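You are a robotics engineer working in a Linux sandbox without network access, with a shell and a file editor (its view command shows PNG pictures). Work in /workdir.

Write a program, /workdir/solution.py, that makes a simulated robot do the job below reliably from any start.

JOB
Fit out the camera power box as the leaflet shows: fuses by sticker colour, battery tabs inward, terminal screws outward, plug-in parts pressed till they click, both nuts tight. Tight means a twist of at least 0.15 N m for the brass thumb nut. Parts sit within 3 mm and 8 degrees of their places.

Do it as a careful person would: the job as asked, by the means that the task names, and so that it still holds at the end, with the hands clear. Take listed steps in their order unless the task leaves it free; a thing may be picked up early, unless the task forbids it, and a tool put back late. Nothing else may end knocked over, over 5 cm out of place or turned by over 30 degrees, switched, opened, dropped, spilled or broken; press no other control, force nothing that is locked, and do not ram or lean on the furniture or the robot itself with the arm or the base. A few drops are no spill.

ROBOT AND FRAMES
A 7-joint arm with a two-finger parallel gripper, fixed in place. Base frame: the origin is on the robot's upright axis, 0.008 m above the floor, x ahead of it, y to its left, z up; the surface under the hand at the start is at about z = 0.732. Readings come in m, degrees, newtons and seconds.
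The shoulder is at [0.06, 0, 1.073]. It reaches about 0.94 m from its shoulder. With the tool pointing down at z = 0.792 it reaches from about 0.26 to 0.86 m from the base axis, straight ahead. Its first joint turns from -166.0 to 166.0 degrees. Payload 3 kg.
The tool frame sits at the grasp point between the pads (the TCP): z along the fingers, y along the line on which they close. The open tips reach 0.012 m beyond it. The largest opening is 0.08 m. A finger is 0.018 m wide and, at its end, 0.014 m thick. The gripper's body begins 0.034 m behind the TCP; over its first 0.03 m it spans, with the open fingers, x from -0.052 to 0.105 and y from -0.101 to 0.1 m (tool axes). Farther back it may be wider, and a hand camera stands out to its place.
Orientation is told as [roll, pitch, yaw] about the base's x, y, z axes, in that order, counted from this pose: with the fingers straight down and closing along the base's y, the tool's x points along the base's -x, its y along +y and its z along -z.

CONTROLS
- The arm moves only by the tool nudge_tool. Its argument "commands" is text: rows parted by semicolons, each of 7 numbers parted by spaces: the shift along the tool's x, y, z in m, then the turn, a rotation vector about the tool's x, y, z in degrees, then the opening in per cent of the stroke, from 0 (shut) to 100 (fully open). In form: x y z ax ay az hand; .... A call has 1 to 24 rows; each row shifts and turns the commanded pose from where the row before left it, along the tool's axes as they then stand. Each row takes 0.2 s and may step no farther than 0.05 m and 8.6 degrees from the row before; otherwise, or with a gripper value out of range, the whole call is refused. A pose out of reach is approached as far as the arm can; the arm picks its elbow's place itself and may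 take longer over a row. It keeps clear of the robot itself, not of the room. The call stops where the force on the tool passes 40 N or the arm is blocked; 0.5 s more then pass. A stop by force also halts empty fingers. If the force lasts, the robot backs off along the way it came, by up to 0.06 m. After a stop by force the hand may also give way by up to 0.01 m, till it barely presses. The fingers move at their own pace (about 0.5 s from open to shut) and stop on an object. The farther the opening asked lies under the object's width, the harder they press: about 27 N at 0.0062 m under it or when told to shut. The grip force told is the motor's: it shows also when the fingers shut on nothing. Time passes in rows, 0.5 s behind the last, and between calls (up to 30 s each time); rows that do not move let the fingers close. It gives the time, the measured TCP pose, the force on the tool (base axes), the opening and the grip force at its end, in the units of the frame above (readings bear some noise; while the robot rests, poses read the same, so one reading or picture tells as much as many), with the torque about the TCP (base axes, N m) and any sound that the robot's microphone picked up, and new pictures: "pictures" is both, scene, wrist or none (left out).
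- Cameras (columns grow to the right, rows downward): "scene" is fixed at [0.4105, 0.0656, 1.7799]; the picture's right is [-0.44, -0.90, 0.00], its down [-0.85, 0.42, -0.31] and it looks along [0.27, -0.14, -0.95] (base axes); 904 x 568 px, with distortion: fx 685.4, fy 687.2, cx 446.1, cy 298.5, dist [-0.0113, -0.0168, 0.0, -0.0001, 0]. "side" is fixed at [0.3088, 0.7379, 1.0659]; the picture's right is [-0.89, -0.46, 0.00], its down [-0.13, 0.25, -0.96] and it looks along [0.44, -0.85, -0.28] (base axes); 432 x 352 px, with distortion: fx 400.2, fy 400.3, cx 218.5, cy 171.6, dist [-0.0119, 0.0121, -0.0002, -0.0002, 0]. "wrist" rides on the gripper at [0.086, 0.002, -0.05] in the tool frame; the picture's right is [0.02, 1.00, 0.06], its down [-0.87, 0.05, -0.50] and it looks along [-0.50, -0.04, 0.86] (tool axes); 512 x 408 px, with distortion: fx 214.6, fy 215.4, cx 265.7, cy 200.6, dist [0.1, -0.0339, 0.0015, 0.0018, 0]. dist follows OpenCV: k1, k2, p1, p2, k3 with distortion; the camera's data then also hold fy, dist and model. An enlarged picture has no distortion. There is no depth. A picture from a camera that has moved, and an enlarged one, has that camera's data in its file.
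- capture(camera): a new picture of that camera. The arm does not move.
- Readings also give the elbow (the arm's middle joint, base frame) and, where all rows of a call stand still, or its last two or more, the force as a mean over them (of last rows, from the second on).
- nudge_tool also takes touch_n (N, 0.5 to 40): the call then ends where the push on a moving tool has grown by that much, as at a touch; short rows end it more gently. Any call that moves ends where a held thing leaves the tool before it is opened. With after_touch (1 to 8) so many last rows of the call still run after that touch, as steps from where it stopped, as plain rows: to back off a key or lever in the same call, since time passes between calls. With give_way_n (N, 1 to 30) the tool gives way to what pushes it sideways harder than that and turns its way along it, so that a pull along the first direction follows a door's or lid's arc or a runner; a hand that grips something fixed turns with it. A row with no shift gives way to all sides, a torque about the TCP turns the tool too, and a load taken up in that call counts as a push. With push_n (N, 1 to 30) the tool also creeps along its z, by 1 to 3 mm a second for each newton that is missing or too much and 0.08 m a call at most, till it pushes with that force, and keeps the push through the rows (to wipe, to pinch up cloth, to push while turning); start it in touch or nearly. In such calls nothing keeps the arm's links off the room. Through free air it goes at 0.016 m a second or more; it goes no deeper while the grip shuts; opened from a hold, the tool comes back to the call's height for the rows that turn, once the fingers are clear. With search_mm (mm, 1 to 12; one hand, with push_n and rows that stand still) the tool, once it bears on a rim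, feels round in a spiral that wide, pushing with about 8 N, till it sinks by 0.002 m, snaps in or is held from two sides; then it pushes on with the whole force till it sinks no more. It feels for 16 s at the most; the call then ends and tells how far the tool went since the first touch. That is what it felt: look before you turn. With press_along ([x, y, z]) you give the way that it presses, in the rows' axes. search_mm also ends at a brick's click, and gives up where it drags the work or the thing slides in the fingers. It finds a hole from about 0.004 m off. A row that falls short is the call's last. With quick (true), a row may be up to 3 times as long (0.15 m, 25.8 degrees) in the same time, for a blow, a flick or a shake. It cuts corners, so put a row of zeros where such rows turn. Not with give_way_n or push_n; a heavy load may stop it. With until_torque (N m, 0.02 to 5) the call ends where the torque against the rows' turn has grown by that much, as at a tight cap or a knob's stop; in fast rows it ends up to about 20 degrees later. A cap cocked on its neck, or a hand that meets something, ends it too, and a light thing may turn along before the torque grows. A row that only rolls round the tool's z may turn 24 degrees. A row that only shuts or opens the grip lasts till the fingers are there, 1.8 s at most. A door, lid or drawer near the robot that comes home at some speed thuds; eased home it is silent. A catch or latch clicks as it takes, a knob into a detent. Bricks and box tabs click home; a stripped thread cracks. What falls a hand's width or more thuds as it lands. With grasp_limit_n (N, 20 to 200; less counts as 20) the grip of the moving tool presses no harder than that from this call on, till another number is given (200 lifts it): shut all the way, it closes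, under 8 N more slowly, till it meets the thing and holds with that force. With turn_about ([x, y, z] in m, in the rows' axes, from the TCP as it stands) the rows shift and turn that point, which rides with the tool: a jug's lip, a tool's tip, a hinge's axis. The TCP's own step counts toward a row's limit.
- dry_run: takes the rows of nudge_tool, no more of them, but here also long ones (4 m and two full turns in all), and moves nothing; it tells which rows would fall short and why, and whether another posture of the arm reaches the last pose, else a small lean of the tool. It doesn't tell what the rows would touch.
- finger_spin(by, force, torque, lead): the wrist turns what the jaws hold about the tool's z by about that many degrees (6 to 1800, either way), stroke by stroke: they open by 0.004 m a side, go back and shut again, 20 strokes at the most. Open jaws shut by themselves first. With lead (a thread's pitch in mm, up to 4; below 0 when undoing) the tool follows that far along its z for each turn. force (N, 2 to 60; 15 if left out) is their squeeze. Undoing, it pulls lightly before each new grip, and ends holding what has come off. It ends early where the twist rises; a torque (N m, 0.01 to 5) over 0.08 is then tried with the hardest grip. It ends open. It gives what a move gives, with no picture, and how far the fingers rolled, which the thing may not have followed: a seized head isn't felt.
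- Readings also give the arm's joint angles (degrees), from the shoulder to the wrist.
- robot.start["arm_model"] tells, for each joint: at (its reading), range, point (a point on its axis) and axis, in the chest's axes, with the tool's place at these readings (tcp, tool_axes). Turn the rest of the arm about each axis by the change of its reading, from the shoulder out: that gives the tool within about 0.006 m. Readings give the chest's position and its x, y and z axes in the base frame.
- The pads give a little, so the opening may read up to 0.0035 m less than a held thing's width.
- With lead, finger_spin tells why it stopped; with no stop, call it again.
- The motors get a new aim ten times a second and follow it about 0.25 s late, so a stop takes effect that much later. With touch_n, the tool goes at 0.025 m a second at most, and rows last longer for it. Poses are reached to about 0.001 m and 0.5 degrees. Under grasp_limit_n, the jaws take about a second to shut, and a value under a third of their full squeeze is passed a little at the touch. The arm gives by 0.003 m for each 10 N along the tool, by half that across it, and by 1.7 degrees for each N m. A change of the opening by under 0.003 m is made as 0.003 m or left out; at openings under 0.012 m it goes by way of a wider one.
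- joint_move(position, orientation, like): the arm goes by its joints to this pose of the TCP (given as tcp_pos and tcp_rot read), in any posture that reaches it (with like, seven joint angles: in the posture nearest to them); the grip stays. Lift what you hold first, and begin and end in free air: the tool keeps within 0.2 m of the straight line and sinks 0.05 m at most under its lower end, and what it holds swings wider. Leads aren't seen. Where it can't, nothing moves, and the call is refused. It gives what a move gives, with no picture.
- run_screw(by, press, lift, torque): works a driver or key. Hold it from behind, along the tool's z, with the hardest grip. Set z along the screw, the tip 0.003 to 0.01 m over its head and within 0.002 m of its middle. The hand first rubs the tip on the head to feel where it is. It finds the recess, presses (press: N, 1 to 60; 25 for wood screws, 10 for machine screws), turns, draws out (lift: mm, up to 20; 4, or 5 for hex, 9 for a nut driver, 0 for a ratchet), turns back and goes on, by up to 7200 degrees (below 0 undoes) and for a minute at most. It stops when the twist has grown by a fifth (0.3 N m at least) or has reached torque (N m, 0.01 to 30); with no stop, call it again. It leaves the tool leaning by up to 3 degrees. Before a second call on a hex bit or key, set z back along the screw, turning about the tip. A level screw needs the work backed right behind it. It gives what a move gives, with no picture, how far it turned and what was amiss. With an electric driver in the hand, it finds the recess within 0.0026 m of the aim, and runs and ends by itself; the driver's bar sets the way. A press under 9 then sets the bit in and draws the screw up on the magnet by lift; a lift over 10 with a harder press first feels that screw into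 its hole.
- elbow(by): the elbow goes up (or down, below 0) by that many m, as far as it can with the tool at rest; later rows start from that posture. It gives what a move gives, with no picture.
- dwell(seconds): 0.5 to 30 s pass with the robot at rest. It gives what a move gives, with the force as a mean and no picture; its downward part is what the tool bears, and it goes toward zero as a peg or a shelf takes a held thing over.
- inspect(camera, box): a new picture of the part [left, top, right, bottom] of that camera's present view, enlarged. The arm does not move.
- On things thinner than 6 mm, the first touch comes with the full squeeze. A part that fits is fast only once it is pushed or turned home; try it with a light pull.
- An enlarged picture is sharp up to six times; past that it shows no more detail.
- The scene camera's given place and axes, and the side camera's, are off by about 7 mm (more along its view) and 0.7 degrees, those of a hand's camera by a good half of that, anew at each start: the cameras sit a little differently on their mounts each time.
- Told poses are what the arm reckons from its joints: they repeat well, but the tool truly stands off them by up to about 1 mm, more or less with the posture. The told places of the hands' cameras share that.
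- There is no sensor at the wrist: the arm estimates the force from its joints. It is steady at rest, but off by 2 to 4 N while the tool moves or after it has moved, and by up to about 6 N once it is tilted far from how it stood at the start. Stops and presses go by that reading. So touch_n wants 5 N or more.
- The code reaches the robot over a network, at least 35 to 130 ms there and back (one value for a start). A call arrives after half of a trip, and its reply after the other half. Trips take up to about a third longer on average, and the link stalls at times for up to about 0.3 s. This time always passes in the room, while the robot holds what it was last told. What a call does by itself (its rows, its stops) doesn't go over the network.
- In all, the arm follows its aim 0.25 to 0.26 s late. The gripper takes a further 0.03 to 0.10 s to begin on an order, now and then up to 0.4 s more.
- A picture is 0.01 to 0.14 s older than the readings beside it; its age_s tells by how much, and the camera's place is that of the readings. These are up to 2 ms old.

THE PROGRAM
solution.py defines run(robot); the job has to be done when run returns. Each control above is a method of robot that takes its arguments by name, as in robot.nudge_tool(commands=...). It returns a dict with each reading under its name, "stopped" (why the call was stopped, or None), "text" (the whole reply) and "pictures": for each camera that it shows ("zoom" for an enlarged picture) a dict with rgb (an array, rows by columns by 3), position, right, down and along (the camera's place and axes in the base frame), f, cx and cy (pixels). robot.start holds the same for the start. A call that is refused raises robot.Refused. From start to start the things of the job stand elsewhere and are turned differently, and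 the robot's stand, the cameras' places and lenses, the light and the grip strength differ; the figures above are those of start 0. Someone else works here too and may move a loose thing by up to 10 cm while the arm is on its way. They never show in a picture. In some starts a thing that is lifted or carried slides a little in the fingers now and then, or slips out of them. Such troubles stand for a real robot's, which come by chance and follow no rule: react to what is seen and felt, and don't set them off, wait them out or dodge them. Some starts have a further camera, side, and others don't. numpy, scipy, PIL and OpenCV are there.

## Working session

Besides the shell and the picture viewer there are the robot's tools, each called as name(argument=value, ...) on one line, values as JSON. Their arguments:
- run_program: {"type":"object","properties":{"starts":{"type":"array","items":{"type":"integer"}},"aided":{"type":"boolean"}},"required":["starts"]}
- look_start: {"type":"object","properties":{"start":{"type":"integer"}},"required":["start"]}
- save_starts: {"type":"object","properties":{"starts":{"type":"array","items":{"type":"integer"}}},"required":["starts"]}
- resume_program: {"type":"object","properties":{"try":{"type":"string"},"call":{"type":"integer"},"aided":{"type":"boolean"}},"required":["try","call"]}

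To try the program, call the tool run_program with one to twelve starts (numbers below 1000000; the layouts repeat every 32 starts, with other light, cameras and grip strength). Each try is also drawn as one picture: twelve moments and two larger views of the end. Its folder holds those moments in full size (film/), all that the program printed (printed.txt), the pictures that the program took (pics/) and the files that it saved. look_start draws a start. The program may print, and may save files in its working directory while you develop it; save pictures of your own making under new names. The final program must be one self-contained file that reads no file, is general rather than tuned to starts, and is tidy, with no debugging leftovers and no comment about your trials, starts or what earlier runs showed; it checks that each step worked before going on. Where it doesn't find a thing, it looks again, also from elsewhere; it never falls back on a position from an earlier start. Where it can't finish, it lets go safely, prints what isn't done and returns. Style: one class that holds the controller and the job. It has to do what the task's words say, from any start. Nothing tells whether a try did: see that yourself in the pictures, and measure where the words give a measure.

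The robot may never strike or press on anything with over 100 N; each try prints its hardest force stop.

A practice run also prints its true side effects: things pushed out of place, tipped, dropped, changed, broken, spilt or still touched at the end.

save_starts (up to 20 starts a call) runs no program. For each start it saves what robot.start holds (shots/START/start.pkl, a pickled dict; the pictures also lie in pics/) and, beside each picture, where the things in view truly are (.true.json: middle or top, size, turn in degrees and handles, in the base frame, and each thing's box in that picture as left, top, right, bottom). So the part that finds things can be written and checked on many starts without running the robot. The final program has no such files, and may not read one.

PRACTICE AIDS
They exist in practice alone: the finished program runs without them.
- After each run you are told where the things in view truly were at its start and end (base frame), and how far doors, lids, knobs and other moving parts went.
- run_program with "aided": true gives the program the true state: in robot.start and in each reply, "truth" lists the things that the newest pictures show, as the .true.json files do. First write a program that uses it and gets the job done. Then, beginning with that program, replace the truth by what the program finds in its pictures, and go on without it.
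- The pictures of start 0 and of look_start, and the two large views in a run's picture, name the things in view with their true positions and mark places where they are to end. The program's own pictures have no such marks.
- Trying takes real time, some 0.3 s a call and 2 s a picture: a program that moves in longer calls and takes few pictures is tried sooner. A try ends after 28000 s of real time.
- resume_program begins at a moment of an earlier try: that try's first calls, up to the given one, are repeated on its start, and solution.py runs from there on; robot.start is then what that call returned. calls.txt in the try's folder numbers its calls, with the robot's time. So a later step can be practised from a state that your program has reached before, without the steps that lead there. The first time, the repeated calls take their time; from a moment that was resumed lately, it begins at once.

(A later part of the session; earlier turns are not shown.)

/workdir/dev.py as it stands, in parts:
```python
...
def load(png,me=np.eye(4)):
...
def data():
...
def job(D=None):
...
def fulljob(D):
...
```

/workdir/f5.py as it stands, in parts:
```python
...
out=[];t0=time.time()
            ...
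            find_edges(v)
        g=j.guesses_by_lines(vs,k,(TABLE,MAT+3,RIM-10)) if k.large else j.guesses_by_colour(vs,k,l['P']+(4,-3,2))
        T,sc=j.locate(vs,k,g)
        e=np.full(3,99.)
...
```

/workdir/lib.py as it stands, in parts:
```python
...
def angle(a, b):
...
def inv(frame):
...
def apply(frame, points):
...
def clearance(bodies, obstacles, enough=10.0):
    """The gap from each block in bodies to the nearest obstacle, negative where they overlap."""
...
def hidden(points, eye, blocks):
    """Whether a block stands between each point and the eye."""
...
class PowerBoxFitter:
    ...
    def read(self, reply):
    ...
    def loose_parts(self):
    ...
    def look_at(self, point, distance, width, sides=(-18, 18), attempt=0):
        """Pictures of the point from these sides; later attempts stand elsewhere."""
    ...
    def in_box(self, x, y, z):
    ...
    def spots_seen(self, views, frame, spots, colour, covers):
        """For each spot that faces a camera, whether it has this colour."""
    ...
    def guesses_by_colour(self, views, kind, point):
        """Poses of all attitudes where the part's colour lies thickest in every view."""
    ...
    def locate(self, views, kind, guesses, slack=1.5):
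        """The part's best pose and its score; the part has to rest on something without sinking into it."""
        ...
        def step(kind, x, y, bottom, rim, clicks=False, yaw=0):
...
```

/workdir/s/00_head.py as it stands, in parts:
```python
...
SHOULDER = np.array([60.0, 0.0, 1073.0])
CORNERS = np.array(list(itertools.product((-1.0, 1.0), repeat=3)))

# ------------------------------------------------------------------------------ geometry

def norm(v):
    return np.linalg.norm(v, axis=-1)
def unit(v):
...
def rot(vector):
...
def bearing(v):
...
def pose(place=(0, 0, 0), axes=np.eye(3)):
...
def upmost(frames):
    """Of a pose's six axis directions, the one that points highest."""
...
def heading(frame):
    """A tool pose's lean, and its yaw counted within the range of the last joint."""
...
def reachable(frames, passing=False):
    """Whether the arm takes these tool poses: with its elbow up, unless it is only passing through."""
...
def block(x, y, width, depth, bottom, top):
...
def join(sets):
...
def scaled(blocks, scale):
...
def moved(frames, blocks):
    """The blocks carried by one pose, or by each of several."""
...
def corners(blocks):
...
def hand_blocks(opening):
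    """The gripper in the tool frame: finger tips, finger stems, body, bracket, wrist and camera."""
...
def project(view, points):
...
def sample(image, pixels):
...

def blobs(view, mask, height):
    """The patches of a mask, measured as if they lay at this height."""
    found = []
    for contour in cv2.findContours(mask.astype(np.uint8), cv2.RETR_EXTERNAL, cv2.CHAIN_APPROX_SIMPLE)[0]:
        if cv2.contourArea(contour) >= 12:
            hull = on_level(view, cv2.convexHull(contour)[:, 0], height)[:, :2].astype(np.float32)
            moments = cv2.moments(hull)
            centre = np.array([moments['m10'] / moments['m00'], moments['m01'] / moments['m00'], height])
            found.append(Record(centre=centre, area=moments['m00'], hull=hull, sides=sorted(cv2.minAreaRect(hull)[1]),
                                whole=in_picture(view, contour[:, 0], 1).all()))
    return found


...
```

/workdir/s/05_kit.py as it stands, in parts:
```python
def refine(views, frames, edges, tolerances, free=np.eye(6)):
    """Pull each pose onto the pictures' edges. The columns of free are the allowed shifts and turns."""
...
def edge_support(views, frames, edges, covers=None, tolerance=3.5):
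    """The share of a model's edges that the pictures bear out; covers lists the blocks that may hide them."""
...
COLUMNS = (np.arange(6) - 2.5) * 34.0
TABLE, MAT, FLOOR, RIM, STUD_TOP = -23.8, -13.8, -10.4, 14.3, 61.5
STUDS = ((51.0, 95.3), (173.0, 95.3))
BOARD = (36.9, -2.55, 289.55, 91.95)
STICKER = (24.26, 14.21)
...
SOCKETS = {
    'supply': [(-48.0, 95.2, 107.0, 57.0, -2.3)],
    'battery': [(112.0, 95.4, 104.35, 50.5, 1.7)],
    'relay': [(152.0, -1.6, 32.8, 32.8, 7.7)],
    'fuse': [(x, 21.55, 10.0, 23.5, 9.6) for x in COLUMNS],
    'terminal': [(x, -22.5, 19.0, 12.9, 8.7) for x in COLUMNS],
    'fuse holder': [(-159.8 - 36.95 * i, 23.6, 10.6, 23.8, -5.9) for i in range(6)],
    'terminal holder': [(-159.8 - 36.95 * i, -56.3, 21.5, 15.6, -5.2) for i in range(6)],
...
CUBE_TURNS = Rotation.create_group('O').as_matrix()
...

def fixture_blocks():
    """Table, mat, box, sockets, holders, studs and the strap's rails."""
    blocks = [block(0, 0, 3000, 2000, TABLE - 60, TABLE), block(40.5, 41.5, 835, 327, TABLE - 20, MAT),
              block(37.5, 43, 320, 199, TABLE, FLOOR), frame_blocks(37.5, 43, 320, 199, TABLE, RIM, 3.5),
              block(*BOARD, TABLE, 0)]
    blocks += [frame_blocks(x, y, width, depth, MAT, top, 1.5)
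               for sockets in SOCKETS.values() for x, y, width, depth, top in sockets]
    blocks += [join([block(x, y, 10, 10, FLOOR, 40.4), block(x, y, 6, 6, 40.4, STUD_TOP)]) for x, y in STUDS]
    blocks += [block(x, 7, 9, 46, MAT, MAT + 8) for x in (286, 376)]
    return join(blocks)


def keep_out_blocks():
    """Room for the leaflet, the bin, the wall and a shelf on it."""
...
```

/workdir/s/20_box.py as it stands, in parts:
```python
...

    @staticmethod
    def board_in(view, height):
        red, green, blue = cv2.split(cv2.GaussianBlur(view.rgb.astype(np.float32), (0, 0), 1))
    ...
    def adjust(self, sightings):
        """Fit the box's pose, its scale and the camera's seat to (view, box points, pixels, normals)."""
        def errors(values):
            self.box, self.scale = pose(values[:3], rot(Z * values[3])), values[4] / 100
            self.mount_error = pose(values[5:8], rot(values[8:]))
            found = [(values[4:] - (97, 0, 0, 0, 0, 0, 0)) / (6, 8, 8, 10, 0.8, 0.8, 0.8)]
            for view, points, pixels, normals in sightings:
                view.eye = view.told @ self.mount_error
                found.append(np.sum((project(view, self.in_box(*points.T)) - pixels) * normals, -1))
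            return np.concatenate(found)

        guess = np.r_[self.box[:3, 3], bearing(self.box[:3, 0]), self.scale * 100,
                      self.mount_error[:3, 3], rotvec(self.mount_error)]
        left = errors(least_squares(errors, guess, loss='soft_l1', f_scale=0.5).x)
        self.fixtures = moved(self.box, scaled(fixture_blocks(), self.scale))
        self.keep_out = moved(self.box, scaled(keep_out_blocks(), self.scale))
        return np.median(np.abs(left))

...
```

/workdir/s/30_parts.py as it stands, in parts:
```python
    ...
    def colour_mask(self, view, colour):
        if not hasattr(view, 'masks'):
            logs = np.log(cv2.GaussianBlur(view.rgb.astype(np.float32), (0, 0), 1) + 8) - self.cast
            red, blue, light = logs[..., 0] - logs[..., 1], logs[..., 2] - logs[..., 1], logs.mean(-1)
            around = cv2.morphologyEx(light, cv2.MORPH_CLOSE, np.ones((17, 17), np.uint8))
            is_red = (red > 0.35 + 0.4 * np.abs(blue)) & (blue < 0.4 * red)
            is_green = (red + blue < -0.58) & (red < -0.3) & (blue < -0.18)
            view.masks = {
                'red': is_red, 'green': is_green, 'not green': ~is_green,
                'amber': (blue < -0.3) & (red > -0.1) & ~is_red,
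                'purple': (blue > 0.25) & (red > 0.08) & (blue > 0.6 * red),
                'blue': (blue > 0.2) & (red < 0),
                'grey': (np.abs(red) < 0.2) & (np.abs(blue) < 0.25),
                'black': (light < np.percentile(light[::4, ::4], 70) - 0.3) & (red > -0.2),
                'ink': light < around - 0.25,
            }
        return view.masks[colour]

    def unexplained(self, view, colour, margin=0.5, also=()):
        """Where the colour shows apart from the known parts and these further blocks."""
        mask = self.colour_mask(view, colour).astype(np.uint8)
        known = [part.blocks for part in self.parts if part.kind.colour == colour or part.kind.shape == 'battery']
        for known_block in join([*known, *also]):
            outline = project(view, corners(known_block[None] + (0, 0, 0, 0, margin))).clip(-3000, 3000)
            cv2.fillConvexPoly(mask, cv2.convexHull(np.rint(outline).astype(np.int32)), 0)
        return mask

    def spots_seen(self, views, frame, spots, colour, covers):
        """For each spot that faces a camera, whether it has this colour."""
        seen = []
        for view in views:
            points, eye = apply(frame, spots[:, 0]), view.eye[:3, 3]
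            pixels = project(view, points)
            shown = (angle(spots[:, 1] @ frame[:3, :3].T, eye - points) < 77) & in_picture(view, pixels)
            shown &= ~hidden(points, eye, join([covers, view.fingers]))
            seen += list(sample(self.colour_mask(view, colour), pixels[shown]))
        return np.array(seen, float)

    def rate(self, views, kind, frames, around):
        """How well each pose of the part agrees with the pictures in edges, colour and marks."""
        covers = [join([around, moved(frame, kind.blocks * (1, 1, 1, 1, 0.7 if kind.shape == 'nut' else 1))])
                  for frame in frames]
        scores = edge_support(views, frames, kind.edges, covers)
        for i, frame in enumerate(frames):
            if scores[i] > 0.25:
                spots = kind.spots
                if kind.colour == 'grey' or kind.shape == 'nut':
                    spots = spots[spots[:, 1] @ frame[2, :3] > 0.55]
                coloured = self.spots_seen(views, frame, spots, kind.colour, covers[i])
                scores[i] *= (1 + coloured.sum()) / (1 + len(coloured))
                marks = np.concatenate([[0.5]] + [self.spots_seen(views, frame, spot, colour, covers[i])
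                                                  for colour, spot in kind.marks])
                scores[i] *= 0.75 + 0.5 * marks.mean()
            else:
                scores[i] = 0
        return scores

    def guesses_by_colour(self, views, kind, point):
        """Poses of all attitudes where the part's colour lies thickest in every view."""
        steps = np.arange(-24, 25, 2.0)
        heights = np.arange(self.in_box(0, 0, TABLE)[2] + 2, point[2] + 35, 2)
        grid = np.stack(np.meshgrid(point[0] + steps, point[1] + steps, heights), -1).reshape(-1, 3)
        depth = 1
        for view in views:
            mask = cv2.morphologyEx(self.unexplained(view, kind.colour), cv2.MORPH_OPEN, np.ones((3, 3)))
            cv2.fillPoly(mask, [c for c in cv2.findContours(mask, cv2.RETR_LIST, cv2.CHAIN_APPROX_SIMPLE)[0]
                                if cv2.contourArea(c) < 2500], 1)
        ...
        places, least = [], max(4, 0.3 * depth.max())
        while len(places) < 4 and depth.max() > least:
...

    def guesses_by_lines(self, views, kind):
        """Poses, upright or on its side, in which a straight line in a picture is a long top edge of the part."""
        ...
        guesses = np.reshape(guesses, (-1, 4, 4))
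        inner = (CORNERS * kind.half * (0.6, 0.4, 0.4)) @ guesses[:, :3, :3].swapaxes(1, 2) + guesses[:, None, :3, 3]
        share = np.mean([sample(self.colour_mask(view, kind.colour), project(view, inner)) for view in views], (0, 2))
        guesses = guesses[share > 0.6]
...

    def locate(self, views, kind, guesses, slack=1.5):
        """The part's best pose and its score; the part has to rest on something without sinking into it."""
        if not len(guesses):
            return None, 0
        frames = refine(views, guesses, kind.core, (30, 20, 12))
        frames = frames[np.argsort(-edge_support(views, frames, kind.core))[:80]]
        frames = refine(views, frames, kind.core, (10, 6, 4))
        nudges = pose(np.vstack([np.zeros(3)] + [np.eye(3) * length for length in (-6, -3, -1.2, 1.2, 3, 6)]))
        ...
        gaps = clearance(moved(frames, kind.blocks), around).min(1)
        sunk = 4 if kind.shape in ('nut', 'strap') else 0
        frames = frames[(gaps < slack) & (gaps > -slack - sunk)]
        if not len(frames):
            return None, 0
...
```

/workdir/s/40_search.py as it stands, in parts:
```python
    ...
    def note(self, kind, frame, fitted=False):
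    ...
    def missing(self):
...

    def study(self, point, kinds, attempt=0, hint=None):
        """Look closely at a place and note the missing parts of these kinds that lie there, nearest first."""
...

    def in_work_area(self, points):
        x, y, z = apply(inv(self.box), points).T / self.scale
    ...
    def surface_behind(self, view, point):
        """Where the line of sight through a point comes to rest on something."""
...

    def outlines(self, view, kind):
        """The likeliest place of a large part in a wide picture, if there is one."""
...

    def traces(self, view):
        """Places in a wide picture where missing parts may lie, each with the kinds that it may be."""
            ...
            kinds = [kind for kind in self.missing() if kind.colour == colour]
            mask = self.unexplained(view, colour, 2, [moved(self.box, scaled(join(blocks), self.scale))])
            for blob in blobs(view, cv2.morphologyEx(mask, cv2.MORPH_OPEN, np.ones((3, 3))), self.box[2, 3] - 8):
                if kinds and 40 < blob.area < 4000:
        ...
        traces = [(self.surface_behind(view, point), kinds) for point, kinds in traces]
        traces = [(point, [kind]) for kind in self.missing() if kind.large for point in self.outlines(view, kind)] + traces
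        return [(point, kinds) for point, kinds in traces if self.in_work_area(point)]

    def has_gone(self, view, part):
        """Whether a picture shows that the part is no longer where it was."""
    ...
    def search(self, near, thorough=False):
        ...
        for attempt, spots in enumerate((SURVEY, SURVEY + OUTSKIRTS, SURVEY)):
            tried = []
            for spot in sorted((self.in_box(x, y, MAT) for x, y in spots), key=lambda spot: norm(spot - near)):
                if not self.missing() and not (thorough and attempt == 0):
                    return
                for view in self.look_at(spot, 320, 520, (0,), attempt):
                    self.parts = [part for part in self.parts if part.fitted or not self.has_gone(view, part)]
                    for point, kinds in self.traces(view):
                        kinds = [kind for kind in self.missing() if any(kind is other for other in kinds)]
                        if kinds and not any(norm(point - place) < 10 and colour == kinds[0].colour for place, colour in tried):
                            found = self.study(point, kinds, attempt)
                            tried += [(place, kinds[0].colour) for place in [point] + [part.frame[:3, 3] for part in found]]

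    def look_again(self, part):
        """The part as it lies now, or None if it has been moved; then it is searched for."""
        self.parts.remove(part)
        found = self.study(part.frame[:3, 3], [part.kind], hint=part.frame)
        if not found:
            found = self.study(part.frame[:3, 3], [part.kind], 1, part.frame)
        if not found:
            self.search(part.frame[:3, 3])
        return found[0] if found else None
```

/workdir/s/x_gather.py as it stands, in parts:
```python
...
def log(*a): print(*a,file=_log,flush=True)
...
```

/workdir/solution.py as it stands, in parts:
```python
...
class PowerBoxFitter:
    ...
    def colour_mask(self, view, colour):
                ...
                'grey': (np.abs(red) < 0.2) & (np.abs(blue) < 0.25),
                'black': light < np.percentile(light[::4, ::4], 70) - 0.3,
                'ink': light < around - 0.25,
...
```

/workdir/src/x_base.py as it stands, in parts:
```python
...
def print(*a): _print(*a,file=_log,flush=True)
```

```bash
cd /workdir && python - <<'E'
p='s/00_head.py'; t=open(p).read()
t=t.replace('''def blobs(''','''def silhouette(view, blocks, margin=0.0):
    mask = np.zeros(view.rgb.shape[:2], np.uint8)
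    for outline in project(view, corners(blocks + (0, 0, 0, 0, margin))).clip(-9000, 9000).reshape(-1, 8, 2):
        cv2.fillConvexPoly(mask, cv2.convexHull(np.rint(outline).astype(np.int32)), 1)
    return mask > 0


def blobs(''')
open(p,'w').write(t)
p='s/05_kit.py'; t=open(p).read()
t=t.replace("BOARD = (36.9, -2.55, 289.55, 91.95)","MAT_AREA, BOX_AREA, BOARD = (40.5, 41.5, 835, 327), (37.5, 43, 320, 199), (36.9, -2.55, 289.55, 91.95)")
t=t.replace("block(40.5, 41.5, 835, 327,","block(*MAT_AREA,").replace("(37.5, 43, 320, 199, TABLE","(*BOX_AREA, TABLE")
open(p,'w').write(t)
p='s/30_parts.py'; t=open(p).read()
a=t.index("    def unexplained"); b=t.index("    def spots_seen")
t=t[:a]+'''    def unexplained(self, view, colour, margin=0.5, also=()):
        """Where the colour shows apart from the known parts and these further blocks."""
        known = [part.blocks for part in self.parts if part.kind.colour == colour or part.kind.shape == 'battery']
        mask = self.colour_mask(view, colour) & ~silhouette(view, join([*known, *also]), margin)
        return cv2.morphologyEx(mask.astype(np.uint8), cv2.MORPH_OPEN, np.ones((3, 3)))

'''+t[b:]
t=t.replace("mask = cv2.morphologyEx(self.unexplained(view, kind.colour), cv2.MORPH_OPEN, np.ones((3, 3)))","mask = self.unexplained(view, kind.colour)")
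open(p,'w').write(t)
p='s/20_box.py'; t=open(p).read()
t=t.replace('''    @staticmethod
    def board_in''','''    def on_site(self, blocks):
        return moved(self.box, scaled(blocks, self.scale))

    @staticmethod
    def board_in''')
t=t.replace('''        self.fixtures = moved(self.box, scaled(fixture_blocks(), self.scale))
        self.keep_out = moved(self.box, scaled(keep_out_blocks(), self.scale))
''','''        self.fixtures, self.keep_out = self.on_site(fixture_blocks()), self.on_site(keep_out_blocks())
''')
open(p,'w').write(t)
p='s/40_search.py'; t=open(p).read()
t=t.replace('''            mask = self.unexplained(view, colour, 2, [moved(self.box, scaled(join(blocks), self.scale))])
            for blob in blobs(view, cv2.morphologyEx(mask, cv2.MORPH_OPEN, np.ones((3, 3))), self.box[2, 3] - 8):''','''            for blob in blobs(view, self.unexplained(view, colour, 2, [self.on_site(join(blocks))]), self.box[2, 3] - 8):''')
a=t.index("    def outlines"); b=t.index("    def traces")
t=t[:a]+'''    def outlines(self, view, kind, count):
        """The likeliest places of a large part in a wide picture; it stands out from the mat by its lack of colour."""
        frames = self.guesses_by_lines([view], kind)
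        frames = frames[self.in_work_area(frames[:, :3, 3])]
        if not len(frames):
            return []
        frames = refine([view], frames, kind.core, (8, 5, 3, 2), np.eye(6)[:, [0, 1, 5]])
        mat, box = (silhouette(view, self.on_site(b)) for b in (block(*MAT_AREA, MAT, MAT), block(*BOX_AREA, MAT, RIM)))
        share = sample(mat & ~box & self.colour_mask(view, kind.colour), project(view, inner_points(kind, frames))).mean(1)
        scores = edge_support([view], frames, kind.edges, tolerance=2.5) * (1 + 2 * np.minimum(share, 0.6))
        places = []
        while len(places) < count and scores.max() > (0.7 if count == 1 else 0.35):
            places.append(frames[scores.argmax(), :3, 3])
            scores[norm(frames[:, :3, 3] - places[-1]) < 50] = 0
        return places

'''+t[b:]
t=t.replace("def traces(self, view):","def traces(self, view, attempt):").replace("self.traces(view):","self.traces(view, attempt):")
t=t.replace('''        traces = [(point, [kind]) for kind in self.missing() if kind.large for point in self.outlines(view, kind)] + traces
        return [(point, kinds) for point, kinds in traces if self.in_work_area(point)]''','''        large = [(point, [kind]) for kind in self.missing() if kind.large for point in self.outlines(view, kind, 1 + attempt)]
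        return [(point, kinds) for point, kinds in large + traces if self.in_work_area(point)]''')
open(p,'w').write(t)
p='s/30_parts.py'; t=open(p).read()
t=t.replace('''        inner = (CORNERS * kind.half * (0.6, 0.4, 0.4)) @ guesses[:, :3, :3].swapaxes(1, 2) + guesses[:, None, :3, 3]
''','''        inner = inner_points(kind, guesses)
''')
open(p,'w').write(t)
p='s/05_kit.py'; t=open(p).read()
t=t.replace('''def fixture_blocks''','''def inner_points(kind, frames):
    return (CORNERS * kind.half * (0.6, 0.4, 0.4)) @ frames[:, :3, :3].swapaxes(1, 2) + frames[:, None, :3, 3]


def fixture_blocks''')
open(p,'w').write(t)
E
cat > g3.py <<'E'
from dev import *
F=pickle.load(open('fits.pkl','rb'))
R={}
for D in data():
    j=fulljob(D)
    for x in F:
        if x['n']==D['n'] and x['k'].large:
            d=[norm(p-x['T'][:3,3]) for v in D['survey'] for p in j.outlines(v,j.kinds[x['k'].name],1)]
            R.setdefault(x['k'].name,[]).append(np.round(d).tolist())
for k in R: print(k,R[k])
E
sed -i 's/j.guesses_by_lines(vs,k,(TABLE,MAT+3,RIM-10))/j.guesses_by_lines(vs,k)/' f5.py
python g3.py; python f5.py
```

```text
supply [[529.0, 519.0, 4.0], [599.0, 389.0, 16.0, 4.0], [582.0, 569.0, 208.0, 190.0, 4.0], [594.0, 600.0, 7.0, 7.0, 5.0], [538.0, 362.0, 101.0, 7.0, 4.0], [501.0, 501.0, 341.0, 6.0, 4.0], [513.0, 312.0, 14.0, 4.0], [549.0, 549.0, 19.0, 4.0], [509.0, 518.0, 6.0, 5.0, 11.0], [608.0, 603.0, 18.0, 6.0, 5.0], [634.0, 637.0, 278.0, 89.0], [498.0, 503.0, 5.0, 5.0, 10.0]]
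battery [[4.0, 8.0], [4.0], [3.0, 4.0, 570.0], [5.0, 5.0, 591.0, 592.0], [4.0, 5.0], [4.0, 5.0, 501.0], [20.0, 4.0, 510.0], [4.0, 5.0, 548.0], [5.0, 512.0], [4.0, 4.0, 59.0], [4.0, 5.0, 553.0], [4.0, 4.0, 492.0, 496.0]]
strap [[5.0, 20.0], [17.0, 4.0], [5.0, 23.0, 255.0, 396.0], [5.0, 132.0, 270.0, 407.0], [4.0, 15.0, 6.0], [5.0, 6.0, 247.0], [4.0, 23.0, 27.0], [4.0, 21.0, 28.0], [179.0, 133.0, 232.0], [17.0, 13.0, 261.0, 401.0], [163.0, 6.0, 395.0], [163.0, 21.0, 412.0]]
supply 12 score [0.78 0.81 0.93 1.04] med [-0.08 -0.06  0.04] t 0.29 [(8, 0.91, array([-35.6,  83.5,  -0.7]))]
battery 12 score [0.4  0.46 0.61 0.81] med [0.3  0.42 0.07] t 0.25 []
strap 12 score [0.7  0.71 0.81 0.85] med [ 0.07  0.16 -0.35] t 0.23 []
nut 20 score [0.69 0.72 0.78 0.85] med [-1.28  0.66 -1.25] t 0.37 []
relay 12 score [0.92 0.98 1.03 1.12] med [0.28 0.17 0.1 ] t 0.36 []
terminal 72 score [0.63 0.68 0.73 0.79] med [-0.14  0.13  0.05] t 0.55 []
fuse 72 score [0.26 0.63 0.73 0.83] med [-0.15  0.21  0.42] t 0.38 [(0, 0.77, array([ -4.1, -35. ,   0.3])), (1, 0.26, array([ 20.6, -27. ,   1.6])), (8, 0.77, array([28.4,  3.4, -9.4]))]
```

```bash
cd /workdir && python - <<'E'
p='s/30_parts.py'; t=open(p).read()
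t=t.replace("'black': (light < np.percentile(light[::4, ::4], 70) - 0.3) & (red > -0.2),","'black': light < np.percentile(light[::4, ::4], 70) - 0.3,")
open(p,'w').write(t)
p='s/40_search.py'; t=open(p).read()
t=t.replace("mat & ~box & self.colour_mask(view, kind.colour)","mat & ~box & self.colour_mask(view, 'grey')")
t=t.replace("def outlines(self, view, kind, count):","def outlines(self, view, kind, least):").replace("while len(places) < count and scores.max() > (0.7 if count == 1 else 0.35):","while len(places) < 2 and scores.max() > least:")
a=t.index("    def traces"); b=t.index("    def has_gone")
t=t[:a]+'''    def traces(self, view, attempt):
        """Places in a wide picture where missing parts may lie, each with the kinds that it may be."""
        large = [kind for kind in self.missing() if kind.large]
        for kind in large[::-1]:
            yield from ((point, large) for point in self.outlines(view, kind, 0.35 if attempt else 0.7))
        printed = {'green': [block(x, y, width, depth, 0, top) for x, y, width, depth, top in SOCKETS['terminal']]}
        for x, kind in zip(COLUMNS, self.stickers):
            printed.setdefault(kind.colour, []).append(block(x, 0, *STICKER, -1, 0))
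        for colour in ('amber', 'green', 'purple', 'red'):
            kinds = [kind for kind in self.missing() if kind.colour == colour]
            mask = self.unexplained(view, colour, 2, [self.on_site(join(printed.get(colour, [])))])
            for blob in blobs(view, mask, self.box[2, 3] - 8) if kinds else ():
                ends = [np.append((blob.centre[:2] + end) / 2, blob.centre[2]) for end in blob.hull]
                for point in [blob.centre] + (ends if blob.sides[1] > 50 else []):
                    point = self.surface_behind(view, point)
                    if 40 < blob.area < 4000 and self.in_work_area(point):
                        yield point, kinds

'''+t[b:]
a=t.index("            tried = []"); b=t.index("    def look_again")
t=t[:a]+'''            tried = []
            for spot in sorted((self.in_box(x, y, MAT) for x, y in spots), key=lambda spot: norm(spot - near)):
                if not self.missing() and not (thorough and attempt == 0):
                    return
                for view in self.look_at(spot, 320, 520, (0,), attempt):
                    self.parts = [part for part in self.parts if part.fitted or not self.has_gone(view, part)]
                    while self.follow_trace(view, tried, attempt):
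                        pass

    def follow_trace(self, view, tried, attempt):
        """Study the next place that the picture points to; returns whether there was one."""
        for point, kinds in self.traces(view, attempt):
            group, radius = ('large', 35) if kinds[0].large else (kinds[0].colour, 10)
            if not any(group == other and norm(point - place) < radius for place, other in tried):
                tried.append((point, group))
                self.study(point, kinds, attempt)
                return True
        return False

'''+t[b:]
open(p,'w').write(t)
E
python f5.py | head -3; python f11.py 0.58
```

```text
supply 12 score [0.78 0.81 0.93 1.04] med [-0.08 -0.06  0.04] t 0.38 [(8, 0.91, array([-35.6,  83.5,  -0.7]))]
battery 12 score [0.67 0.7  0.79 0.91] med [0.3  0.42 0.07] t 0.37 []
strap 12 score [0.7  0.71 0.81 0.85] med [ 0.07  0.16 -0.35] t 0.31 []
```

View /workdir/v/a.png

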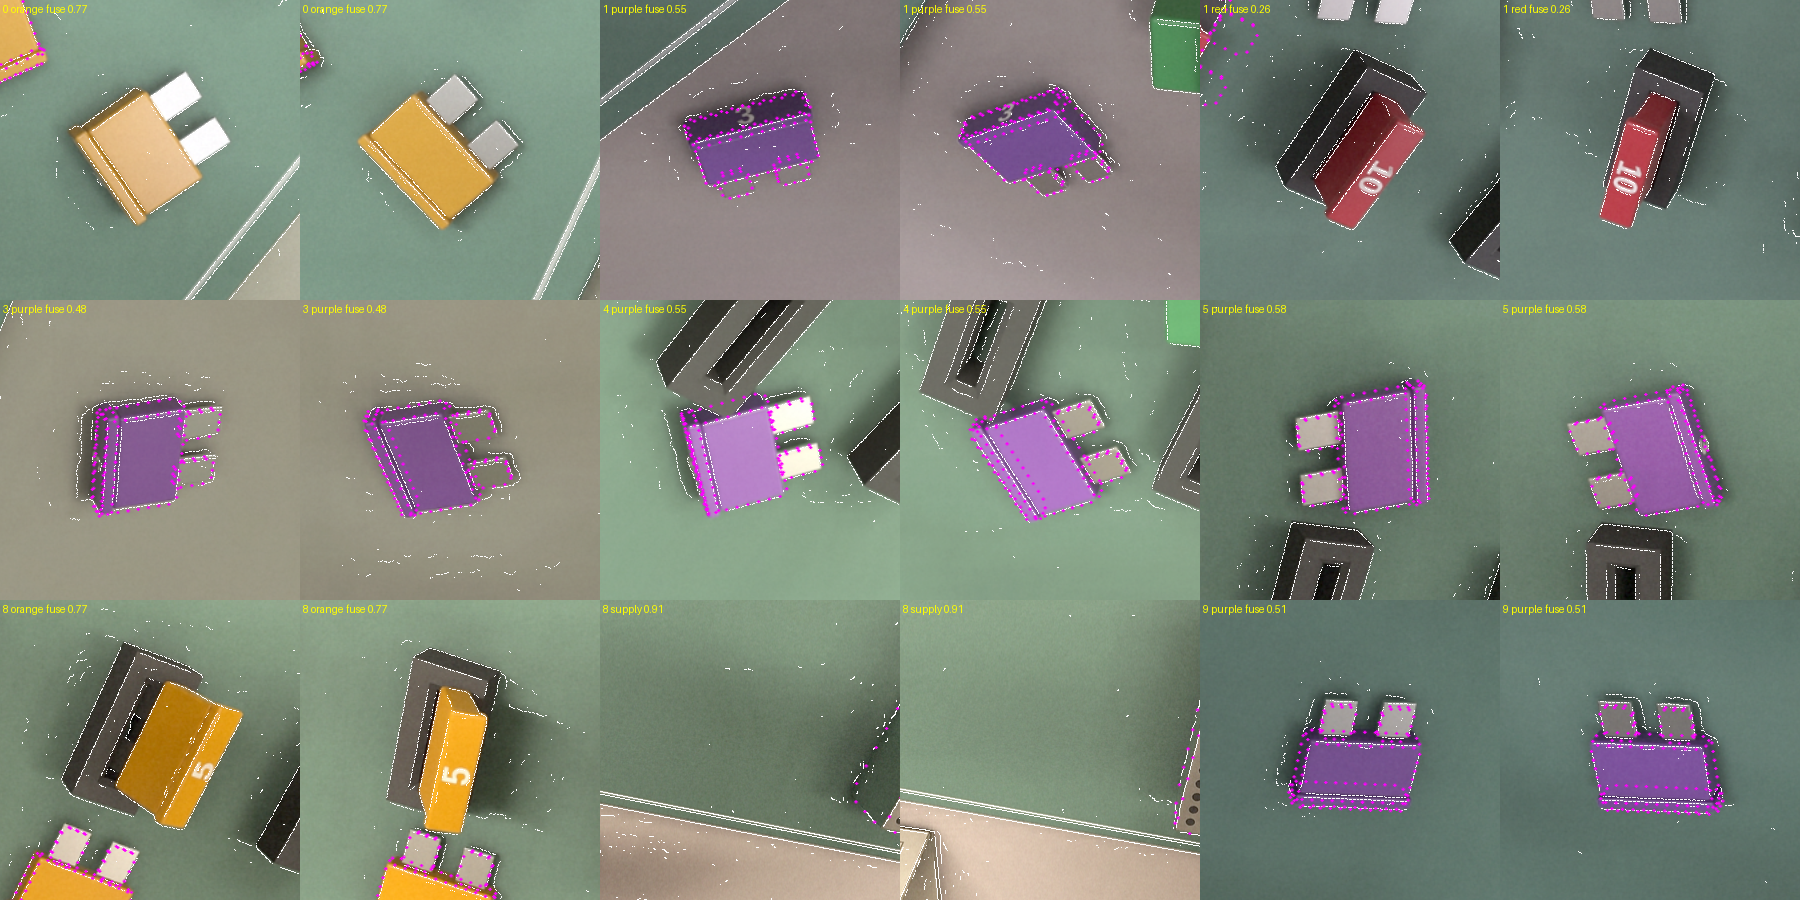

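```bash
cd /workdir && cat > g5.py <<'E'
from dev import *
F=pickle.load(open('fits.pkl','rb')); DD={D['n']:D for D in data()}
for x in F:
    if x['sc']<0.6:
        j=job(DD[x['n']]); k=x['k']; vs=x['views']; T=x['T']
        if x['sc']<0.3:
            P=np.array(x['truth']['centre'])*1000
            T,sc=j.locate(vs,k,j.guesses_by_colour(vs,k,P),4); print('slack 4:',sc,(inv(j.box)@T)[:3,3]/j.scale,clearance(moved(T,k.blocks),j.fixtures))
        cov=join([j.fixtures,moved(T,k.blocks)])
        L=[]
        for v in vs:
            pts=apply(T,k.spots[:,0]); s=(angle(k.spots[:,1]@T[:3,:3].T,v.eye[:3,3]-pts)<77)&~hidden(pts,v.eye[:3,3],cov); px=project(v,pts)[s]
            bad=~sample(j.colour_mask(v,k.colour),px); l=np.log(sample(cv2.GaussianBlur(v.rgb,(0,0),1),px[bad])+8.)-j.cast; L+=list(np.c_[l[:,0]-l[:,1],l[:,2]-l[:,1]])
        print(x['n'],k.name,'edge',edge_support(vs,T[None],k.edges,[cov]),'col',j.spots_seen(vs,T,k.spots,k.colour,cov).mean().round(2),np.array(L)[:5].round(2).tolist())
E
python g5.py
```

```text
1 purple fuse edge [0.55] col 1.0 []
slack 4: 0.6511354279882136 [-196.76   23.23    0.43] [ 0.86 10.    1.73  1.51]
1 red fuse edge [0.65] col 1.0 []
3 purple fuse edge [0.6] col 0.79 [[0.15, 0.18], [0.13, 0.16], [0.13, 0.15], [0.14, 0.18]]
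4 purple fuse edge [0.69] col 0.79 [[0.04, 0.32], [0.06, 0.41], [0.05, 0.25]]
5 purple fuse edge [0.62] col 0.93 [[-0.06, 0.24]]
6 purple fuse edge [0.65] col 0.9 [[0.11, 0.15]]
9 purple fuse edge [0.62] col 0.82 [[-0.07, 0.22], [0.1, 0.24], [0.0, 0.29], [0.06, 0.25]]
```

```bash
cd /workdir && python - <<'E'
p='s/30_parts.py'; t=open(p).read()
t=t.replace("scores[i] *= (1 + coloured.sum()) / (1 + len(coloured))","scores[i] *= min(1, 1.25 * (1 + coloured.sum()) / (1 + len(coloured)))")
t=t.replace("steps = np.arange(-24, 25, 2.0)","steps = np.arange(-18, 19, 2.0)")
t=t.replace('''    def locate(self, views, kind, guesses, slack=1.5):
        """The part's best pose and its score; the part has to rest on something without sinking into it."""
        if not len(guesses):
            return None, 0
        frames = refine(views, guesses, kind.core, (30, 20, 12))
        frames = frames[np.argsort(-edge_support(views, frames, kind.core))[:80]]
''','''    def locate(self, views, kind, point, hints=()):
        """The part's best pose near a point and its score; it has to rest on something without sinking into it."""
        guesses = self.guesses_by_lines(views, kind) if kind.large else self.guesses_by_colour(views, kind, point)
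        if not len(guesses) + len(hints):
            return None, 0
        frames = refine(views, np.array([*guesses, *hints]), kind.core, (30, 20, 12))
        near = norm((frames[:, :3, 3] - point)[:, :2]) < (100 if kind.large else 22)
        frames = frames[np.argsort(-edge_support(views, frames, kind.core) * near)[:min(80, max(1, near.sum()))]]
''')
t=t.replace('''        sunk = 4 if kind.shape in ('nut', 'strap') else 0
        frames = frames[(gaps < slack) & (gaps > -slack - sunk)]
''','''        frames = frames[(gaps < 1.8) & (gaps > (-16 if kind.shape in ('nut', 'strap') else -1.8))]
''')
open(p,'w').write(t)
p='s/40_search.py'; t=open(p).read()
a=t.index("    def study"); b=t.index("    def in_work_area")
t=t[:a]+'''    def study(self, point, kinds, attempt=0, hints=()):
        """Look closely at a place and note the part of one of these kinds that lies there, if any."""
        size = max(kind.half.max() for kind in kinds)
        distance, width = (165, 110) if size < 12.5 else (165, 140) if size < 30 else (200, 220)
        views = self.look_at(point, distance, width, attempt=attempt)
        fits = [(*self.locate(views, kind, point, hints), kind) for kind in kinds if views]
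        frame, score, kind = max(fits, key=lambda fit: fit[1], default=(None, 0, None))
        return self.note(kind, frame) if score > (0.5 if attempt < 2 else 0.44) else None

'''+t[b:]
t=t.replace('''                tried.append((point, group))
                self.study(point, kinds, attempt)
''','''                if not self.study(point, kinds, attempt):
                    tried.append((point, group))
''')
a=t.index("    def look_again")
t=t[:a]+'''    def look_again(self, part):
        """The part as it lies now."""
        self.parts.remove(part)
        for attempt in range(2):
            found = self.study(part.frame[:3, 3], [part.kind], attempt, [part.frame])
            if found:
                return found
        raise RuntimeError(f'the {part.kind.name} is no longer where it was')

'''
open(p,'w').write(t)
E
sed -i "s/^        g=j.guesses.*/        g=[]/; s/T,sc=j.locate(vs,k,g)/T,sc=j.locate(vs,k,l['P']+(4,-3,2))/" f5.py; python f5.py
cat > s/50_plan.py <<'E'
    # -------------------------------------------------------------------------- planning a move

    def grip_attitudes(self, part, askew):
        """Tool axes that close on two opposite faces of the part, or else askew to them, each with its cost."""
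        up, closings = upmost(part.frame), []
        for axis in (part.frame @ part.kind.alike)[:, :3, :3].swapaxes(1, 2).reshape(-1, 3):
            if abs(axis @ up) < 0.05 and all(abs(axis @ other) < 0.99 for other in closings):
                closings += [axis, -axis]
        yaws = (0,) if part.kind.large or len(closings) > 4 else (0, 15, -15, 30, -30, 45)
        skews = list(itertools.product(yaws, (0, 8, -8, 16, -16, 26, -26)))[1:] if askew else [(0, 0)]
        tilts = (-28, -14, 0, 14, 28) if askew else (-40, -36, -32, -24, -16, -8, 0, 8, 16, 24, 35, 45, 48, 50, 52, 55, 58)
        for closing, (yaw, roll), tilt in itertools.product(closings, skews, tilts):
            square = np.column_stack([np.cross(closing, -up), closing, -up])
            axes = square @ rot(Z * yaw) @ rot(X * roll) @ rot(Y * tilt)
            if axes[2, 2] < -0.5:
                yield axes, 0.004 * abs(tilt) + 0.006 * abs(yaw) + 0.02 * abs(roll)

    def grips(self, part, askew):
        """Ways to take the part with enough of the pads on it and the hand within reach."""
        kind, up, middle = part.kind, upmost(part.frame), part.frame[:3, 3]
        hull = apply(part.frame, kind.hull) - middle
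        top, height = (hull @ up).max(), np.ptp(hull @ up)
        depths = [*(height - np.array([0.7, 1.4, 2.4])), 5, 7, 9, 11, 14, 19]
        depths = np.array([depth for depth in depths if 2 < depth < min(20, height - 0.6)])[::2 if askew else 1]
        rows = []
        for axes, cost in self.grip_attitudes(part, askew):
            closing, sideways = axes[:, 1], unit(np.cross(up, axes[:, 1]))
            width, inward = np.ptp(hull @ closing), np.cross(closing, sideways)
            inward *= -np.sign(inward @ up)
            if width > 71:
                continue
            pad = PAD @ axes.T
            over_tip = pad @ up - (corners(hand_blocks(width + 4)[:2]) @ axes.T @ up).min()
            sunk = over_tip < np.maximum(depths, over_tip.min() + 1)[:, None]
            slides = np.array([0, 0.25, -0.25, 0.5, -0.5, 0.8, -0.8] + ([] if kind.large or askew else [1.2, -1.2]))
            slides = slides * (kind.half @ np.abs(sideways @ part.frame[:3, :3]))
            along = slides - (sunk @ pad @ sideways / sunk.sum(1))[:, None]
            deep = (top - depths + over_tip[0] - pad[0] @ up) / (inward @ up)
            places = (along[..., None] * sideways + deep[:, None, None] * inward).reshape(-1, 3)
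            on_part = (np.abs((places[:, None] + pad) @ part.frame[:3, :3]) < kind.half).all(-1)
            area = on_part.mean(1) * 17.5 * 19
            lever = np.abs((places + on_part @ pad / np.maximum(on_part.sum(1), 1)[:, None]) @ sideways)
            face = min(300, 4 * kind.half.prod() / (kind.half @ np.abs(closing @ part.frame[:3, :3])))
            merit = np.sqrt(np.minimum(area / face, 0.8)) - 0.025 * lever - cost
            places = places + middle + closing * ((hull @ closing).max() - width / 2)
            rows += [(pose(places[i], axes), width, lever[i], merit[i]) for i in np.flatnonzero(area > 0.17 * face)]
        rows = np.array(rows, [('tool', float, (4, 4)), ('width', float), ('lever', float), ('merit', float)])
        return rows[reachable(rows['tool'])]

    def room_for(self, tools, widths, obstacles):
        """For each tool pose, a merit for the room around the hand (-inf without any) and the opening to use."""
        hands = np.repeat(join([hand_blocks(0), hand_blocks(7)[:4]])[None], len(tools), 0)
        hands[:, :, 1, 3] += np.sign(hands[0, :, 1, 3]) * (widths[:, None] / 2 + 1.7)
        spare = clearance(moved(tools, hands), obstacles, 6.0) - (0.5, 0.5, 1, 1, 1, 2, 1.2, 4, 1, 0.5, 0.5, 1, 1)
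        wide = spare[:, 9:].min(1, initial=6) > 0
        merit = 0.2 * wide + 0.1 * spare[:, :2].min(1, initial=2) + 0.05 * spare[:, 2:7].min(1, initial=3)
        merit += 0.05 * np.minimum(spare[:, 8], 3)
        for mishap in self.mishaps:
            merit -= 0.5 * (norm((tools - mishap)[:, :3, 3]) < 25) * (np.abs(tools - mishap)[:, :3, :3].max((1, 2)) < 0.3)
        return np.where(spare[:, :9].min(1, initial=6) > 0, merit, -np.inf), widths + np.where(wide, 8.5, 3.6)

    def turns_needed(self, kind, frame):
        """How many quarter turns between the fingers it takes to get the part upright."""
        up = max((variant[2, :3] for variant in frame @ kind.alike), key=lambda axis: axis[2])
        if abs(up[2]) > 0.7:
            return 0 if up[2] > 0 else 2
        return 1 if np.ptp(kind.hull @ unit(np.cross(up, Z))) < 71 else 2

    def free_spots(self, near, but):
        """Two places on the bare table in front of the mat, away from other parts."""
        spots = self.in_box(np.arange(-330, 400, 30), np.array([[-180], [-210], [-240]]), TABLE).reshape(-1, 3)
        cost = 0.1 * norm(spots - near) + np.abs(norm((spots - SHOULDER)[:, :2]) - 530)
        for other in self.loose_parts():
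            if other is not but:
                cost += 5 * np.maximum(0, 140 + other.kind.half.max() - norm(spots - other.frame[:3, 3]))
        first = spots[cost.argmin()]
        return [first, spots[(cost + 1000 * (norm(spots - first) < 100)).argmin()]]

    def table_places(self, kind, spots, turns, tips=(0,)):
        """Steady poses on the table from which that many turns are still to go, each with its merit."""
        places = []
        for rank, spot in enumerate(spots):
            for axes in rot(Z * bearing(spot - SHOULDER)) @ CUBE_TURNS:
                sizes = np.ptp(kind.hull @ axes[2])
                flat = kind.shape in ('fuse', 'strap')
                if self.turns_needed(kind, pose(axes=axes)) != turns or flat and sizes > 9:
                    continue
                foot_inward = axes[:, 2] @ unit((spot - SHOULDER) * (1, 1, 0))
                if foot_inward > -0.5:
                    for tipped in (rot(axis * tip) @ axes for tip in tips for axis in axes.T[:3 if tip else 1]):
                        lowest = (kind.hull @ tipped[2]).min()
                        places.append((pose(spot - Z * lowest, tipped), 0.3 * foot_inward - 0.2 * rank))
        return places

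    def holder_places(self, kind):
        """Poses of a fuse that stands in a holder, upright or leaning a little."""
        foot = pose(Z * kind.half[2])
        return [(self.box @ pose(np.array([x, y, rim]) * self.scale, rot(Z * yaw) @ rot(X * lean)) @ foot, -0.02 * abs(lean))
                for x, y, _, _, rim in SOCKETS['fuse holder'] for yaw in (90, -90) for lean in (0, 4, -4, 8, -8)]

    def best_pair(self, kind, frame, grips, places, obstacles):
        """The best of these grips on a part and of these places for it, or None if none go together."""
        best, in_part = None, inv(frame) @ grips['tool']
        for place, merit in sorted(places, key=lambda entry: -entry[1]) if len(grips) else ():
            tools = place @ in_part
            merits = grips['merit'] + merit - 0.004 * angle(tools[:, :3, 2], -Z)
            chosen = np.flatnonzero((tools[:, 2, 2] < -0.5) & (merits + 0.7 > (best.merit if best else -np.inf)))
            chosen = chosen[reachable(tools[chosen])]
            others = join(part.blocks for part in self.loose_parts() if part.frame is not frame)
            if len(chosen) and clearance(moved(place, kind.blocks), others).min() > 0.5:
                room, openings = self.room_for(tools[chosen], grips['width'][chosen], obstacles)
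                room += merits[chosen] - 0.0002 * np.abs(heading(tools[chosen])[1] - heading(grips['tool'][chosen])[1])
                if room.max() > (best.merit if best else -np.inf):
                    best = Record(index=chosen[room.argmax()], place=place, merit=room.max(), release=openings[room.argmax()])
        return best

    def plan(self, part, step=None, ignore=()):
        """The move that brings the part nearest to its seat: into it, upright, or to a free spot of the table."""
        kind, obstacles = part.kind, self.obstacles([part, *ignore])
        spots = self.free_spots(part.frame[:3, 3], part)
        rests = [self.table_places(kind, spots, turns) for turns in range(3)]
        for askew in (False, True):
            grips = self.grips(part, askew)
            room, openings = self.room_for(grips['tool'], grips['width'], join([obstacles, self.keep_out]))
            room[clearance(moved(grips['tool'], hand_blocks(0)[4:]), part.blocks).min(1, initial=9) < 1] = -np.inf
            grips['merit'] += room
            grips, openings = grips[room > -np.inf], openings[room > -np.inf]
            every = np.ones(len(grips), bool)
            stages = [('table', places, every) for places in rests]
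            if askew or not step:
                stages = [('table', sum(rests, []), every)]
            else:
                closing, along = (inv(part.frame) @ grips['tool'])[:, :3, 1:3].transpose(2, 0, 1)
                straight = (np.abs(along[:, 2]) > 0.98) & (grips['lever'] < max(1.5, 0.3 * kind.half[0] * kind.large))
                if kind.shape == 'nut':
                    straight &= np.abs(along[:, 2]) > 0.999
                if kind.shape == 'fuse':
                    straight &= np.abs(closing[:, 1]) > 0.9
                    stages.insert(0, ('holder', self.holder_places(kind), every))
                stages.insert(0, ('seat', [(seat, 0) for seat in step.seat @ kind.alike], straight))
            if kind.shape in ('fuse', 'strap'):
                stages.append(('table', self.table_places(kind, spots, int(kind.shape == 'fuse'), (55, -55)), every))
            for goal, places, usable in stages:
                move = self.best_pair(kind, part.frame, grips[usable], places, join([obstacles, self.keep_out]))
                if move:
                    grip = grips[usable][move.index]
                    return Record(goal=goal, tool=grip['tool'], width=grip['width'], opening=openings[usable][move.index],
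                                  askew=askew, place=move.place, release=move.release)
        return None

E
python - <<'E'
p='/workdir/s/00_head.py'; t=open(p).read()
t=t.replace("\n\n# ------------------------------------------------------------------------------ geometry","PAD = np.array([(x, 0, z) for x in np.linspace(-8.25, 8.25, 16) for z in np.linspace(-6.5, 11.5, 17)])\n\n\n# ------------------------------------------------------------------------------ geometry")
open(p,'w').write(t)
E
cat >> dev.py <<'E'
def describe(j,part,m):
    if m is None: return 'NONE'
    f=lambda T:'t%.0f/r%.0f'%(np.degrees(np.arctan2(T[2,0],-T[2,2])),np.degrees(np.arcsin(T[2,1])))
    g=inv(part.frame)@m.tool
    return '%s%s %s>%s c%s o%.0f,%.0f n%d'%(m.goal,'*' if m.askew else '',f(m.tool),f(m.place@g),'xyz'[np.abs(g[:3,1]).argmax()],m.opening-m.width,m.release-m.width,j.turns_needed(part.kind,m.place))+(' h%d'%round((-apply(inv(j.box),m.place[:3,3])[0]/j.scale-160)/37) if m.goal=='holder' else '')
E
cat > g6.py <<'E'
from dev import *
F=pickle.load(open('fits.pkl','rb'))
for D in data():
    if len(sys.argv)>1 and str(D['n']) not in sys.argv[1:]: continue
    j=fulljob(D)
    for x in F:
        if x['n']==D['n'] and x['sc']>.5 and all(norm(p.frame[:3,3]-x['T'][:3,3])>3 for p in j.parts): j.note(j.kinds[x['k'].name],x['T'])
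    print('== start',D['n'])
    for s in j.steps:
        c=[p for p in j.loose_parts() if p.kind is s.kind]
        if not c: continue
        p=min(c,key=lambda p:j.turns_needed(p.kind,p.frame)); out=[]; t=time.time()
        for i in range(5):
            m=j.plan(p,s); out.append(describe(j,p,m)); j.parts.remove(p)
            if m is None or m.goal=='seat': j.note(s.kind,s.seat,True); break
            p=j.note(s.kind,m.place)
        print('%-12s %.1fs'%(s.kind.name,time.time()-t),' | '.join(out))
E
python g6.py 0
```

```text
supply 12 score [0.78 0.81 0.93 1.04] med [-0.08 -0.06  0.04] t 0.31 [(8, 0.91, array([-35.6,  83.5,  -0.7]))]
battery 12 score [0.84 0.88 0.95 1.  ] med [0.3  0.42 0.07] t 0.31 []
strap 12 score [0.7  0.73 0.81 0.85] med [ 0.19  0.16 -0.47] t 0.25 [(1, 0.73, array([ 1.9,  1.2, -4.7]))]
nut 20 score [0.71 0.74 0.79 0.85] med [-1.28  0.68 -1.27] t 0.37 []
relay 12 score [0.92 0.98 1.03 1.12] med [0.28 0.17 0.1 ] t 0.39 []
terminal 72 score [0.64 0.68 0.74 0.85] med [-0.14  0.14  0.07] t 0.53 []
fuse 72 score [0.55 0.68 0.75 0.84] med [-0.19  0.21  0.41] t 0.38 []
== start 0
supply       0.0s seat t-0/r0>t0/r0 cy o8,4 n0
battery      0.0s seat t-8/r-0>t-8/r0 cy o8,8 n0
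strap        0.0s seat t0/r2>t-0/r-0 cy o8,8 n0
relay        0.1s seat t-0/r0>t0/r0 cx o8,8 n0
orange fuse  1.4s table t1/r-2>t0/r-0 cz o8,8 n1 | table t0/r0>t0/r0 cz o8,8 n1 | table t0/r0>t0/r0 cz o8,8 n1 | table t0/r0>t0/r0 cz o8,8 n1 | table t0/r0>t0/r0 cz o8,8 n1
purple fuse  1.2s table* t-4/r21>t28/r-0 cz o4,8 n1 | table t0/r0>t0/r0 cz o8,8 n1 | table t0/r0>t0/r0 cz o8,8 n1 | table t0/r0>t0/r0 cz o8,8 n1 | table t0/r0>t0/r0 cz o8,8 n1
red fuse     0.2s seat t-1/r-0>t0/r-0 cy o8,8 n0
red fuse     0.5s table t-7/r-5>t-8/r0 cz o4,8 n1 | holder t50/r0>t-32/r-0 cx o8,8 n0 h4 | seat t0/r8>t0/r-0 cy o8,8 n0
orange fuse  0.6s table t-5/r1>t0/r-0 cx o8,8 n1 | holder t50/r0>t-32/r-0 cx o8,8 n0 h4 | seat t0/r-8>t0/r0 cy o8,8 n0
purple fuse  0.9s table t3/r1>t-0/r0 cx o8,8 n1 | holder t50/r0>t-32/r-0 cx o8,8 n0 h4 | seat t0/r-8>t0/r0 cy o8,8 n0
terminal     0.5s table t-0/r0>t0/r0 cz o8,8 n1 | table t-32/r0>t58/r0 cx o9,9 n0 | seat t0/r0>t0/r0 cy o8,8 n0
terminal     0.4s table t-0/r-1>t0/r-0 cz o8,8 n1 | table t-36/r0>t54/r-0 cx o9,9 n0 | seat t0/r0>t0/r0 cy o8,8 n0
terminal     0.2s table t-32/r0>t58/r0 cx o9,9 n0 | seat t0/r0>t0/r0 cy o8,8 n0
terminal     0.3s table t56/r-0>t-35/r-0 cx o4,8 n0 | seat t0/r0>t0/r0 cy o8,8 n0
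terminal     0.3s table t-31/r1>t58/r0 cx o9,9 n0 | seat t0/r0>t0/r0 cy o8,8 n0
terminal     0.3s table t-37/r-1>t54/r-0 cx o9,9 n0 | seat t0/r0>t0/r0 cy o8,8 n0
```

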